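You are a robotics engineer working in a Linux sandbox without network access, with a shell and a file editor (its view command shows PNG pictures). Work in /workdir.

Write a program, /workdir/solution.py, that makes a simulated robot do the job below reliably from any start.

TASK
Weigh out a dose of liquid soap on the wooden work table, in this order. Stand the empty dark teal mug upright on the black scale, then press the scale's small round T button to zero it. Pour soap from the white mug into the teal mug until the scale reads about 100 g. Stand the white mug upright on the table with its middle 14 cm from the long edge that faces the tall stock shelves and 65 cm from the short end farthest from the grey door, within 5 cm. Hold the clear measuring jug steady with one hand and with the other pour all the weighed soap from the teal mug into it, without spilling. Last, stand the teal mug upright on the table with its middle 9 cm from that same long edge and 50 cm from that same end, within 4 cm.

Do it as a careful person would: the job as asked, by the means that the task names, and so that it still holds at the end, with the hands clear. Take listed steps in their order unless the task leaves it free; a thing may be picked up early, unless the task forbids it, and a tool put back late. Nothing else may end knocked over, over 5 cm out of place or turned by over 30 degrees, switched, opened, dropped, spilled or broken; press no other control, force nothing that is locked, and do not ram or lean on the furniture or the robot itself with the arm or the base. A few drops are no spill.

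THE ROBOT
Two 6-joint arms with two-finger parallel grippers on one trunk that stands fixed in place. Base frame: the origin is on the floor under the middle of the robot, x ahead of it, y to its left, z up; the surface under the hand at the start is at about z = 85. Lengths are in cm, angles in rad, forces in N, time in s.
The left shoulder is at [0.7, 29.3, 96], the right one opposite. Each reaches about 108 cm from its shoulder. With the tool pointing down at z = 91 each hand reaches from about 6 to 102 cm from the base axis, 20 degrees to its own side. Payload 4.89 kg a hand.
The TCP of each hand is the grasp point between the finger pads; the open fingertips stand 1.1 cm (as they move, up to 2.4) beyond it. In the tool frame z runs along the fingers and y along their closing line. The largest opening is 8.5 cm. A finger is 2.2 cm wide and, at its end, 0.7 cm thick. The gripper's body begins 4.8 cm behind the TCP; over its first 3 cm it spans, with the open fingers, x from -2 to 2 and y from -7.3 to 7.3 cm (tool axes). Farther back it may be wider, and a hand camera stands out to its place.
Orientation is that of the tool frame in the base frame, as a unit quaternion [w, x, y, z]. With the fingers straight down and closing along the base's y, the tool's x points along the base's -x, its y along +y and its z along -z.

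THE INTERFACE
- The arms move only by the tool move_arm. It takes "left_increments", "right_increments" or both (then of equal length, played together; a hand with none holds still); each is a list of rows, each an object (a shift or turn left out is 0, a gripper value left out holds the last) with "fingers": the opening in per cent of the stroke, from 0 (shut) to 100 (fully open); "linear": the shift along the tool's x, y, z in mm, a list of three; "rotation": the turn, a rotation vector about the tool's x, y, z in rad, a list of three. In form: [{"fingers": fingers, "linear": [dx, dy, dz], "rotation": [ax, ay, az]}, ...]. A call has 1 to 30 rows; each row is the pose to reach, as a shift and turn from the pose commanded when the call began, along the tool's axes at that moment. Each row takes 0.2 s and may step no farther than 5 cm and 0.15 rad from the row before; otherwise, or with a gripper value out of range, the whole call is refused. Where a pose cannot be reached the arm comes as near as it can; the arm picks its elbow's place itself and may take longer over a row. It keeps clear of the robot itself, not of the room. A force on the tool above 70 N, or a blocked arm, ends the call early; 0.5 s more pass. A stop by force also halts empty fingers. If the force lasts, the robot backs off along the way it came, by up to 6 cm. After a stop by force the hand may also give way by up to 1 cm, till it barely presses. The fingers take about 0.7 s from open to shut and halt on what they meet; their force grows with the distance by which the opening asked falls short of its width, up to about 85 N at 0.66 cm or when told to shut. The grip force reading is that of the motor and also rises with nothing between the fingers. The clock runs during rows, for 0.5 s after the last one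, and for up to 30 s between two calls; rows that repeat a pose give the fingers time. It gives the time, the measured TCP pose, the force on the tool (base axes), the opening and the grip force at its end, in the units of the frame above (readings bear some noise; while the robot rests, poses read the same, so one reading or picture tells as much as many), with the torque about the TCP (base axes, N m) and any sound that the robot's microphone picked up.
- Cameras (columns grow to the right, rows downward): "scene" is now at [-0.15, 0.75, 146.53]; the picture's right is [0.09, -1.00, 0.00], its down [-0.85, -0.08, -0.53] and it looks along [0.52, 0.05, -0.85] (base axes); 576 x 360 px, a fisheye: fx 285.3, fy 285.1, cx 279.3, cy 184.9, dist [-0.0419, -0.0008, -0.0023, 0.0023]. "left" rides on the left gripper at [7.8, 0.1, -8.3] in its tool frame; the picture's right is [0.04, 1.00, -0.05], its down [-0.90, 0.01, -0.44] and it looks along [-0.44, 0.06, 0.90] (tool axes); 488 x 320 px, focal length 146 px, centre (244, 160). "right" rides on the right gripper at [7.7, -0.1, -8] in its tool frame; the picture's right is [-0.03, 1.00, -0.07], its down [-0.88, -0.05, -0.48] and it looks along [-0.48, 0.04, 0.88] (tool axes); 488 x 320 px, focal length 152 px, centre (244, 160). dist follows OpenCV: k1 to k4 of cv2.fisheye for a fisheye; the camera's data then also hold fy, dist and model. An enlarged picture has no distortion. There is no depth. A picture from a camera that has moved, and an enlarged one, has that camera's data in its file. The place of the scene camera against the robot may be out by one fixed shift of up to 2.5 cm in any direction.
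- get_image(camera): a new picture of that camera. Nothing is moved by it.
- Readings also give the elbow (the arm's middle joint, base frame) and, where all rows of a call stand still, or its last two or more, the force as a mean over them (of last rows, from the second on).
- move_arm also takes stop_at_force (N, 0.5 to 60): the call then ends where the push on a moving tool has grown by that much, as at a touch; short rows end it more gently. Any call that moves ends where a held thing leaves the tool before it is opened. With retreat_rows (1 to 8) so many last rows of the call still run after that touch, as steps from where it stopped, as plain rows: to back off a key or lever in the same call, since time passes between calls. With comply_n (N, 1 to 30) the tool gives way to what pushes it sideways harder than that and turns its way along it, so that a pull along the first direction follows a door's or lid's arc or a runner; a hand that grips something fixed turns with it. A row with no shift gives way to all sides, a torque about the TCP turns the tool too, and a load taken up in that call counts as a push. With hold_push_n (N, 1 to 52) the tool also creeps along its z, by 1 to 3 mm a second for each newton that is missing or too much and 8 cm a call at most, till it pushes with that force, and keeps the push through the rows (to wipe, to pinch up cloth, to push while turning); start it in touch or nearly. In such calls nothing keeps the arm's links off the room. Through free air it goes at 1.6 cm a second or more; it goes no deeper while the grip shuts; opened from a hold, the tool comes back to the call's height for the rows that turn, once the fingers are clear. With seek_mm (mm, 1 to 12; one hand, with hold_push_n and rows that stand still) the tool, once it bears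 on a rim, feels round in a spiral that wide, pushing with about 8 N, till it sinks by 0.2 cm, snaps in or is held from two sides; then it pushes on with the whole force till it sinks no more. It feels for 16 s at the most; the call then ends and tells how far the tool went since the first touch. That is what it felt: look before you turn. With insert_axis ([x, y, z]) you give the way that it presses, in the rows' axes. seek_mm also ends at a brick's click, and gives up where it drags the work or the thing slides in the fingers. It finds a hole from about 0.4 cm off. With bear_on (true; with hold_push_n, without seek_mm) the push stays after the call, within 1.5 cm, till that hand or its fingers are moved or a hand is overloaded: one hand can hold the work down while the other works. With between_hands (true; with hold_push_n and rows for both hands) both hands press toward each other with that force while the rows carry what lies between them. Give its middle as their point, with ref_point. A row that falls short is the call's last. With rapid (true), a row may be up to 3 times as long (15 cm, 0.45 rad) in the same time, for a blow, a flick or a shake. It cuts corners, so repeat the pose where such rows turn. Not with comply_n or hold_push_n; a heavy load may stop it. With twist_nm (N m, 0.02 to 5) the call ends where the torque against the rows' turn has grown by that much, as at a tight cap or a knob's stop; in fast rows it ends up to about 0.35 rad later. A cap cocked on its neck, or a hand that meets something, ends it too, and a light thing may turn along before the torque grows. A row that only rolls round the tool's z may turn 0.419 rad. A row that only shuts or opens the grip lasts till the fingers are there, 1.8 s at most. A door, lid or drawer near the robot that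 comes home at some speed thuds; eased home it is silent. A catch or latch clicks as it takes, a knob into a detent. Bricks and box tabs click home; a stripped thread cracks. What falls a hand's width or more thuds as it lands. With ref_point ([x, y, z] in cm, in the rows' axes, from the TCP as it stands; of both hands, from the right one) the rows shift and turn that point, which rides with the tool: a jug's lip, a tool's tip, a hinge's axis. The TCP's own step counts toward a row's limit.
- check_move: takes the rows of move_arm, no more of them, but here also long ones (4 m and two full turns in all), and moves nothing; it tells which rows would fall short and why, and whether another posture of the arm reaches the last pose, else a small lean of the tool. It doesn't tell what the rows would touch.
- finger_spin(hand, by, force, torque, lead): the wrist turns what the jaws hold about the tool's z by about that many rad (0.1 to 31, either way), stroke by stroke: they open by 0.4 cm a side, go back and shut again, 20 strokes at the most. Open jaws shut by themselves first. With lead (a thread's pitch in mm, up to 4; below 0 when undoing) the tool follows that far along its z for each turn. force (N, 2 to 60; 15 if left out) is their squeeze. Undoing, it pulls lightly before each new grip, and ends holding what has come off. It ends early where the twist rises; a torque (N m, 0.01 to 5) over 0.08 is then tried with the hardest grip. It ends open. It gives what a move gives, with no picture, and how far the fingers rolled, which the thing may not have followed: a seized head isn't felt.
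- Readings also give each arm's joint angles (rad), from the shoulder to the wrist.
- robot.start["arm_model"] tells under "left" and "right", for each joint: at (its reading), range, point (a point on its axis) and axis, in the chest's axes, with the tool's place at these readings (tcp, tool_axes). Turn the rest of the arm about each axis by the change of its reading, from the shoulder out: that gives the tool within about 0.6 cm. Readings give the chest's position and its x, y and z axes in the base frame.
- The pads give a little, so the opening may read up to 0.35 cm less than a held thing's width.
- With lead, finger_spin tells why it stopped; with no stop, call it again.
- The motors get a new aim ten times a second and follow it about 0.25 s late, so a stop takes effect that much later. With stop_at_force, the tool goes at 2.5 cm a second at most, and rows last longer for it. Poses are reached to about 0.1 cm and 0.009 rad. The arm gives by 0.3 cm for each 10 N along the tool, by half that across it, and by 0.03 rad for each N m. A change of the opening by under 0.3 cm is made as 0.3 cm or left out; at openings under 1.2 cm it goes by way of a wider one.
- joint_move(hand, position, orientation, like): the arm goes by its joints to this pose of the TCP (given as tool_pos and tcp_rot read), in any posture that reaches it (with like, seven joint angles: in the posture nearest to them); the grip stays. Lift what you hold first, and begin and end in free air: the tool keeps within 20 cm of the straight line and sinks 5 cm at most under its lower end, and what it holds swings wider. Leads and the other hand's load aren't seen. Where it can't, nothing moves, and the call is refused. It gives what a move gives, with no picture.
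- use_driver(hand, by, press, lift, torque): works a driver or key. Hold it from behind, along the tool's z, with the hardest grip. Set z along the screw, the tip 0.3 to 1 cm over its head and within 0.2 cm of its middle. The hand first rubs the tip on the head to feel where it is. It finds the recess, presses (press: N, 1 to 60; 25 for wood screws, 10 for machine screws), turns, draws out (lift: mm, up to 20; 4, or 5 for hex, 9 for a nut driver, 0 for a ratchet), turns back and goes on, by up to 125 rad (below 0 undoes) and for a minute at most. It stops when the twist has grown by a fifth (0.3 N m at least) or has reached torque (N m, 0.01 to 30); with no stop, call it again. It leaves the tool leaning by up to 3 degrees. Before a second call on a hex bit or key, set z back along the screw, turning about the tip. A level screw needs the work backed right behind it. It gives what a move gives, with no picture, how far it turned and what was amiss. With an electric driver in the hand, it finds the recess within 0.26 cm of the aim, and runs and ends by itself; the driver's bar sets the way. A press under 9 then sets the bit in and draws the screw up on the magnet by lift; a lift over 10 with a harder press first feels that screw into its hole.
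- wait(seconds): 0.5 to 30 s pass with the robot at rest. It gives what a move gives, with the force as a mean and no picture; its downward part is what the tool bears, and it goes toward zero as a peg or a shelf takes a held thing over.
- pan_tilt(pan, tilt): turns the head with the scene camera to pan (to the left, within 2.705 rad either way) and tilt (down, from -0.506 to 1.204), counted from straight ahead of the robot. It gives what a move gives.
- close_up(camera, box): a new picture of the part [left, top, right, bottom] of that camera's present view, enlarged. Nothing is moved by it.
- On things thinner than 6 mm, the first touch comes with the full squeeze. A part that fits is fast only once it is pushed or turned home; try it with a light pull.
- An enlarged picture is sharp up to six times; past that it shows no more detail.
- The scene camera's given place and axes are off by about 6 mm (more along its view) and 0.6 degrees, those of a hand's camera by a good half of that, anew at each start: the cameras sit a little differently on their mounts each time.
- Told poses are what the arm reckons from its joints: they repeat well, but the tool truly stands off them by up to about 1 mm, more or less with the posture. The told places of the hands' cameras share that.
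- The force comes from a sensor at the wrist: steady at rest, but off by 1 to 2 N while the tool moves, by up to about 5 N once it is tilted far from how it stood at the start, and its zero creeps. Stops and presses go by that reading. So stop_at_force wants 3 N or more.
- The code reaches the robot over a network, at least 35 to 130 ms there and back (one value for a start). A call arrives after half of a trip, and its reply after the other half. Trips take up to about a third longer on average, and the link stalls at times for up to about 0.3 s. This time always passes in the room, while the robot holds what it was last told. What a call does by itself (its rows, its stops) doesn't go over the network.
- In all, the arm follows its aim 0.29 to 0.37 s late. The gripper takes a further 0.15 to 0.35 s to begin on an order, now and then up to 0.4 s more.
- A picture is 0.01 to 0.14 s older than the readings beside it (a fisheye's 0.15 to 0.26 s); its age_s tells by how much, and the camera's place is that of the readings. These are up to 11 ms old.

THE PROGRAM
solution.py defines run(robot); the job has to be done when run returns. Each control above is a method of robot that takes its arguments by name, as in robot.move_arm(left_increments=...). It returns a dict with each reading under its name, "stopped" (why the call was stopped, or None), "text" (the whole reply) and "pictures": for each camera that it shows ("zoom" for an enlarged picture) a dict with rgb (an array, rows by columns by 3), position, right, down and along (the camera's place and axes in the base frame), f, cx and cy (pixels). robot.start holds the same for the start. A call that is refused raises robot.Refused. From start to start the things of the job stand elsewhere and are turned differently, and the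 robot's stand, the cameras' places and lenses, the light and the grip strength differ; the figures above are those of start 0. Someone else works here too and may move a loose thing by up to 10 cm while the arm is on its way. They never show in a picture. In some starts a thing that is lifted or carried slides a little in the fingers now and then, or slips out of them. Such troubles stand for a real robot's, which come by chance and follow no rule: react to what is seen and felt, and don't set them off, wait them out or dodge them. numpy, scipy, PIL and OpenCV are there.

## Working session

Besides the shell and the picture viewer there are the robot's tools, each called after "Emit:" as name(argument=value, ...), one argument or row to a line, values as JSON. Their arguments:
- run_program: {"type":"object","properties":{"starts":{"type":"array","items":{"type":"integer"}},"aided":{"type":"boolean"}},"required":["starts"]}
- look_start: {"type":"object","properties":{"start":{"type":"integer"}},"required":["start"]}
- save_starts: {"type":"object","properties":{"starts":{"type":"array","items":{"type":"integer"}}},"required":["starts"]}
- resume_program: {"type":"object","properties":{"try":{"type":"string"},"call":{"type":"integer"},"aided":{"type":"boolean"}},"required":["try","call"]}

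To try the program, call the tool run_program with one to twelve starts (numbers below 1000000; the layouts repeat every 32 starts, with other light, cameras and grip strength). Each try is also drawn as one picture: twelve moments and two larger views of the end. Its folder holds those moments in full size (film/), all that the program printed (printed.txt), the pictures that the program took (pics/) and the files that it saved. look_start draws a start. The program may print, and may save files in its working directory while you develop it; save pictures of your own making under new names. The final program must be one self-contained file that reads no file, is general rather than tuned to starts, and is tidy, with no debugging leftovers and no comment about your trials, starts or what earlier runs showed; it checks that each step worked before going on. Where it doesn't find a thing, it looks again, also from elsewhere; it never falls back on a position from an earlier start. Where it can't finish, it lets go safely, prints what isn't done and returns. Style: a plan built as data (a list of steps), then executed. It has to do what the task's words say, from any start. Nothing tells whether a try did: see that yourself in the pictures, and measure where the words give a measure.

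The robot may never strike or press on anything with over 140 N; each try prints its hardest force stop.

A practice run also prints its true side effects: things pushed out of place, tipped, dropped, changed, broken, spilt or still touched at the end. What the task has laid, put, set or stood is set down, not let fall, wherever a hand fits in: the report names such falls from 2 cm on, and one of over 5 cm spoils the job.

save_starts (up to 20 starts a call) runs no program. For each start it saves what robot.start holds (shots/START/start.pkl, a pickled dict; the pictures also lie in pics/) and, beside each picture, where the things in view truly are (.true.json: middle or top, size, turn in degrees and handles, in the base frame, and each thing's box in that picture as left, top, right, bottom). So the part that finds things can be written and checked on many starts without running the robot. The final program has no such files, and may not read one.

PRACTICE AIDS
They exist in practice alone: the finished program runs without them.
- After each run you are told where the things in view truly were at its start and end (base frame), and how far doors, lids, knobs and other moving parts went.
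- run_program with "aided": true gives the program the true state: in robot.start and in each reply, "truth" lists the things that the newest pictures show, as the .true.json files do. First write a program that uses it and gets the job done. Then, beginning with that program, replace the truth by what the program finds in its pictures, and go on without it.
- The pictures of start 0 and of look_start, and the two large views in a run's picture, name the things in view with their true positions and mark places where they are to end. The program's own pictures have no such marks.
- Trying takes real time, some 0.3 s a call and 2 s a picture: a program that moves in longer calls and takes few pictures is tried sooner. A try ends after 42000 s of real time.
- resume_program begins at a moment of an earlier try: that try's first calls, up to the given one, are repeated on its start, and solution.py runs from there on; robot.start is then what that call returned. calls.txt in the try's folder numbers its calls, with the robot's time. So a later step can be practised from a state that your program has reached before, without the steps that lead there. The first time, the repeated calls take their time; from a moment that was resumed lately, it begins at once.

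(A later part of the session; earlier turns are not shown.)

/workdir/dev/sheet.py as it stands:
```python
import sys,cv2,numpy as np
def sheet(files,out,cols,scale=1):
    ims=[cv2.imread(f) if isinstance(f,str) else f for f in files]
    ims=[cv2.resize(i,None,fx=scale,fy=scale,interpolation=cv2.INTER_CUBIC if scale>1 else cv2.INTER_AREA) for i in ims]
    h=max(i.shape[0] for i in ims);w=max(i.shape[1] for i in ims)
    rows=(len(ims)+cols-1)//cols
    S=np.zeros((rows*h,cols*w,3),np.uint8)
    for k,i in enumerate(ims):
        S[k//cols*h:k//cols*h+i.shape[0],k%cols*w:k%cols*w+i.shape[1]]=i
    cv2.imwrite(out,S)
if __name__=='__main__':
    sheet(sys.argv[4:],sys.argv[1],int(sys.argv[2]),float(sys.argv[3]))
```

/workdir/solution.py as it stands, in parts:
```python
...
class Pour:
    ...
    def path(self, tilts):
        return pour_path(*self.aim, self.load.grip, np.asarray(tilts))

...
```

View /workdir/pics/pours_024.png

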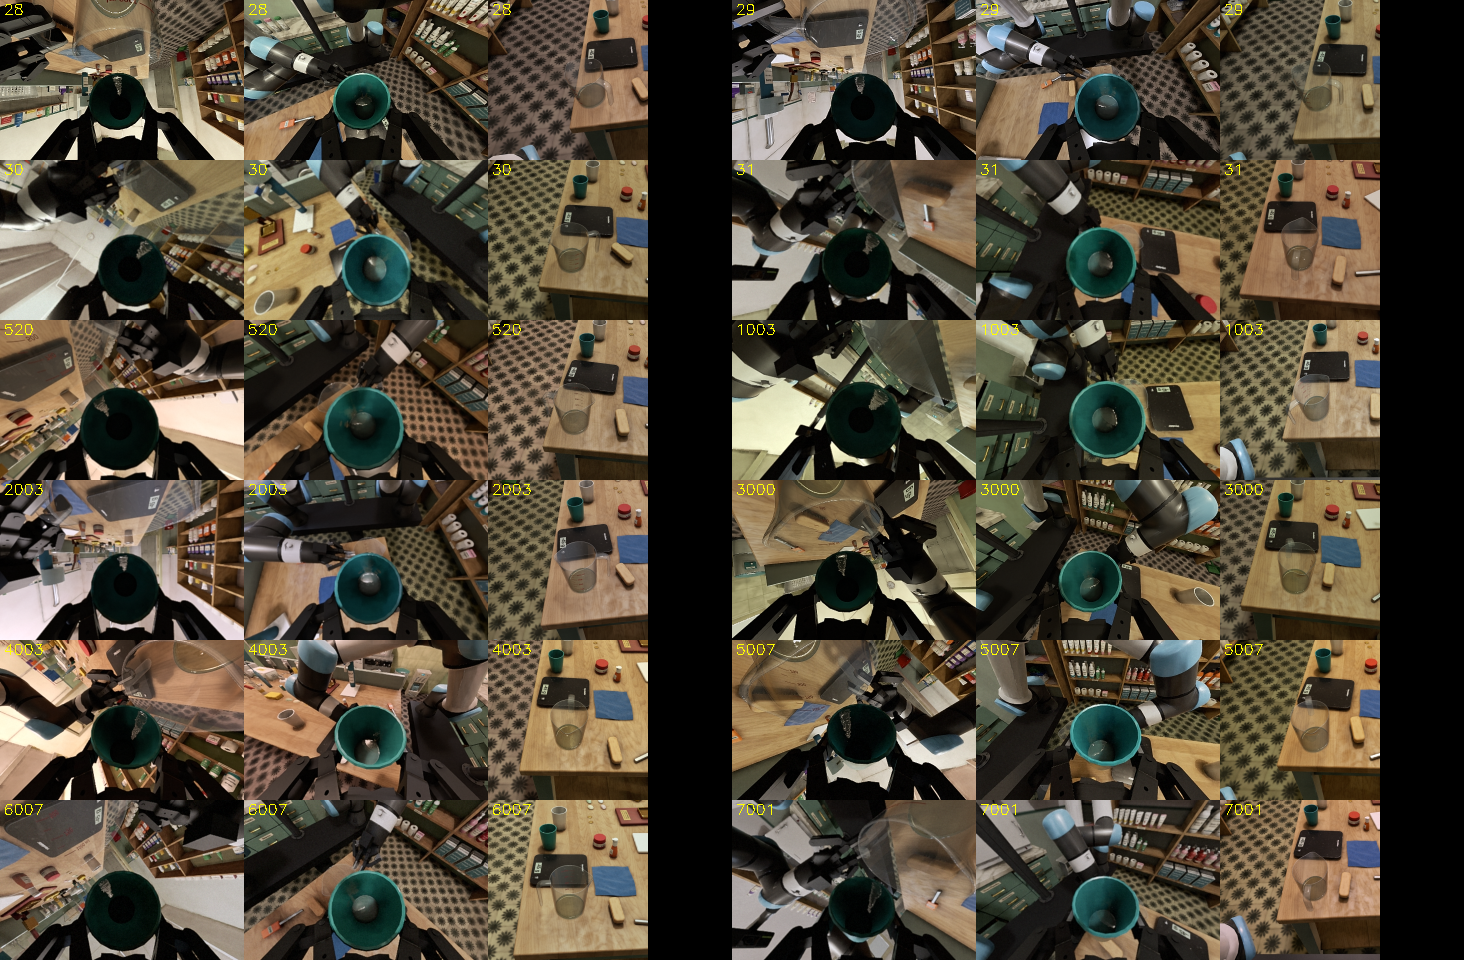

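View /workdir/runs/024_start30/film.png

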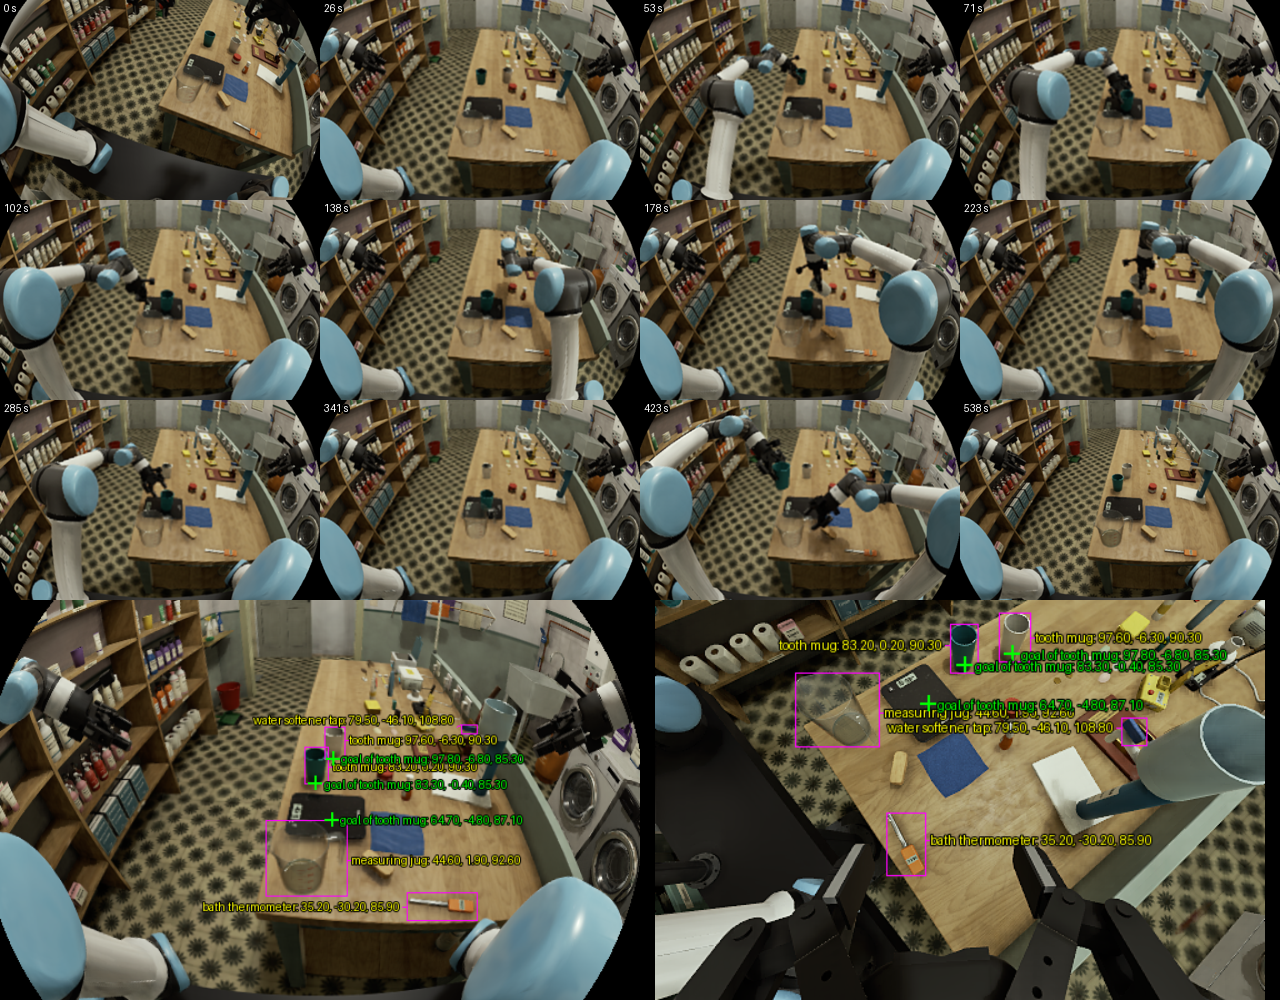

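```bash
cd /workdir; cmp solution.py runs/024_start7001/solution.py && cmp solution.py runs/023_start16/solution.py && echo identical; grep -n -i -E "truth|open\(|pickle|imread|imwrite|debug|trial run|start [0-9]" solution.py; grep -n "#" solution.py | grep -v -E "^[0-9]+:[.+#]{20}|-----" | cut -c1-150; python - <<'EOF'
import cv2,sys,numpy as np
sys.path.insert(0,'dev')
from sheet import sheet
ims=[]
for s in range(16,28):
    im=cv2.resize(cv2.imread(f'runs/023_start{s}/film.png')[720:950,200:440],None,fx=1.4,fy=1.4,interpolation=cv2.INTER_CUBIC); cv2.putText(im,str(s),(3,16),0,.6,(0,255,255),1); ims.append(im)
sheet(ims,'pics/ends_023.png',4,1)
EOF
```

```text
identical
24:# Shapes of the things. A mug's or the jug's place is the middle of its rim.
27:# The scale's frame lies in the middle of its top, with x along the line of digits.
311:# Blur makes the bright table top look a little wider than it is.
632:# The display's type, 0.12 cm a mark: ten digits, each ten marks wide, and the "g".
656:    glyphs = np.array([[".+#".index(mark) for mark in row] for row in TYPE.split()], np.float32)
694:# The right arm; the left one is its mirror image. A ball is (x, y, z, radius).
857:# A pace is (cm, rad) a row.
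960:# The hands rest beside the work, looking at it. For more views they go to the lookouts.
1279:    # Moving about
1331:    # Looking
1372:    # Handling mugs
1496:    # Handling the jug
1512:    # The steps. Each can be begun again after make_safe.
```

View /workdir/pics/ends_023.png

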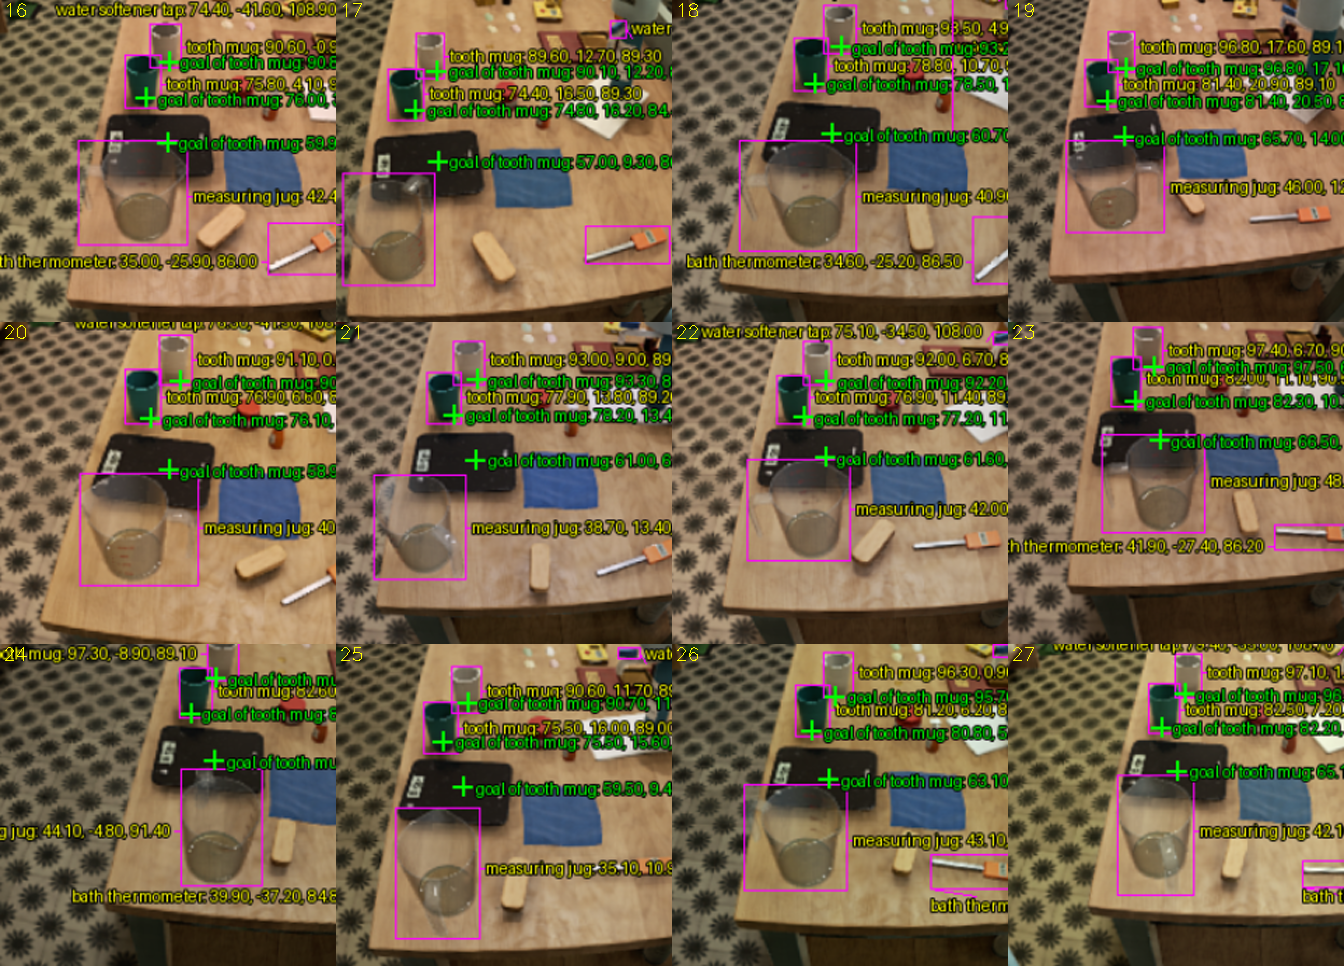

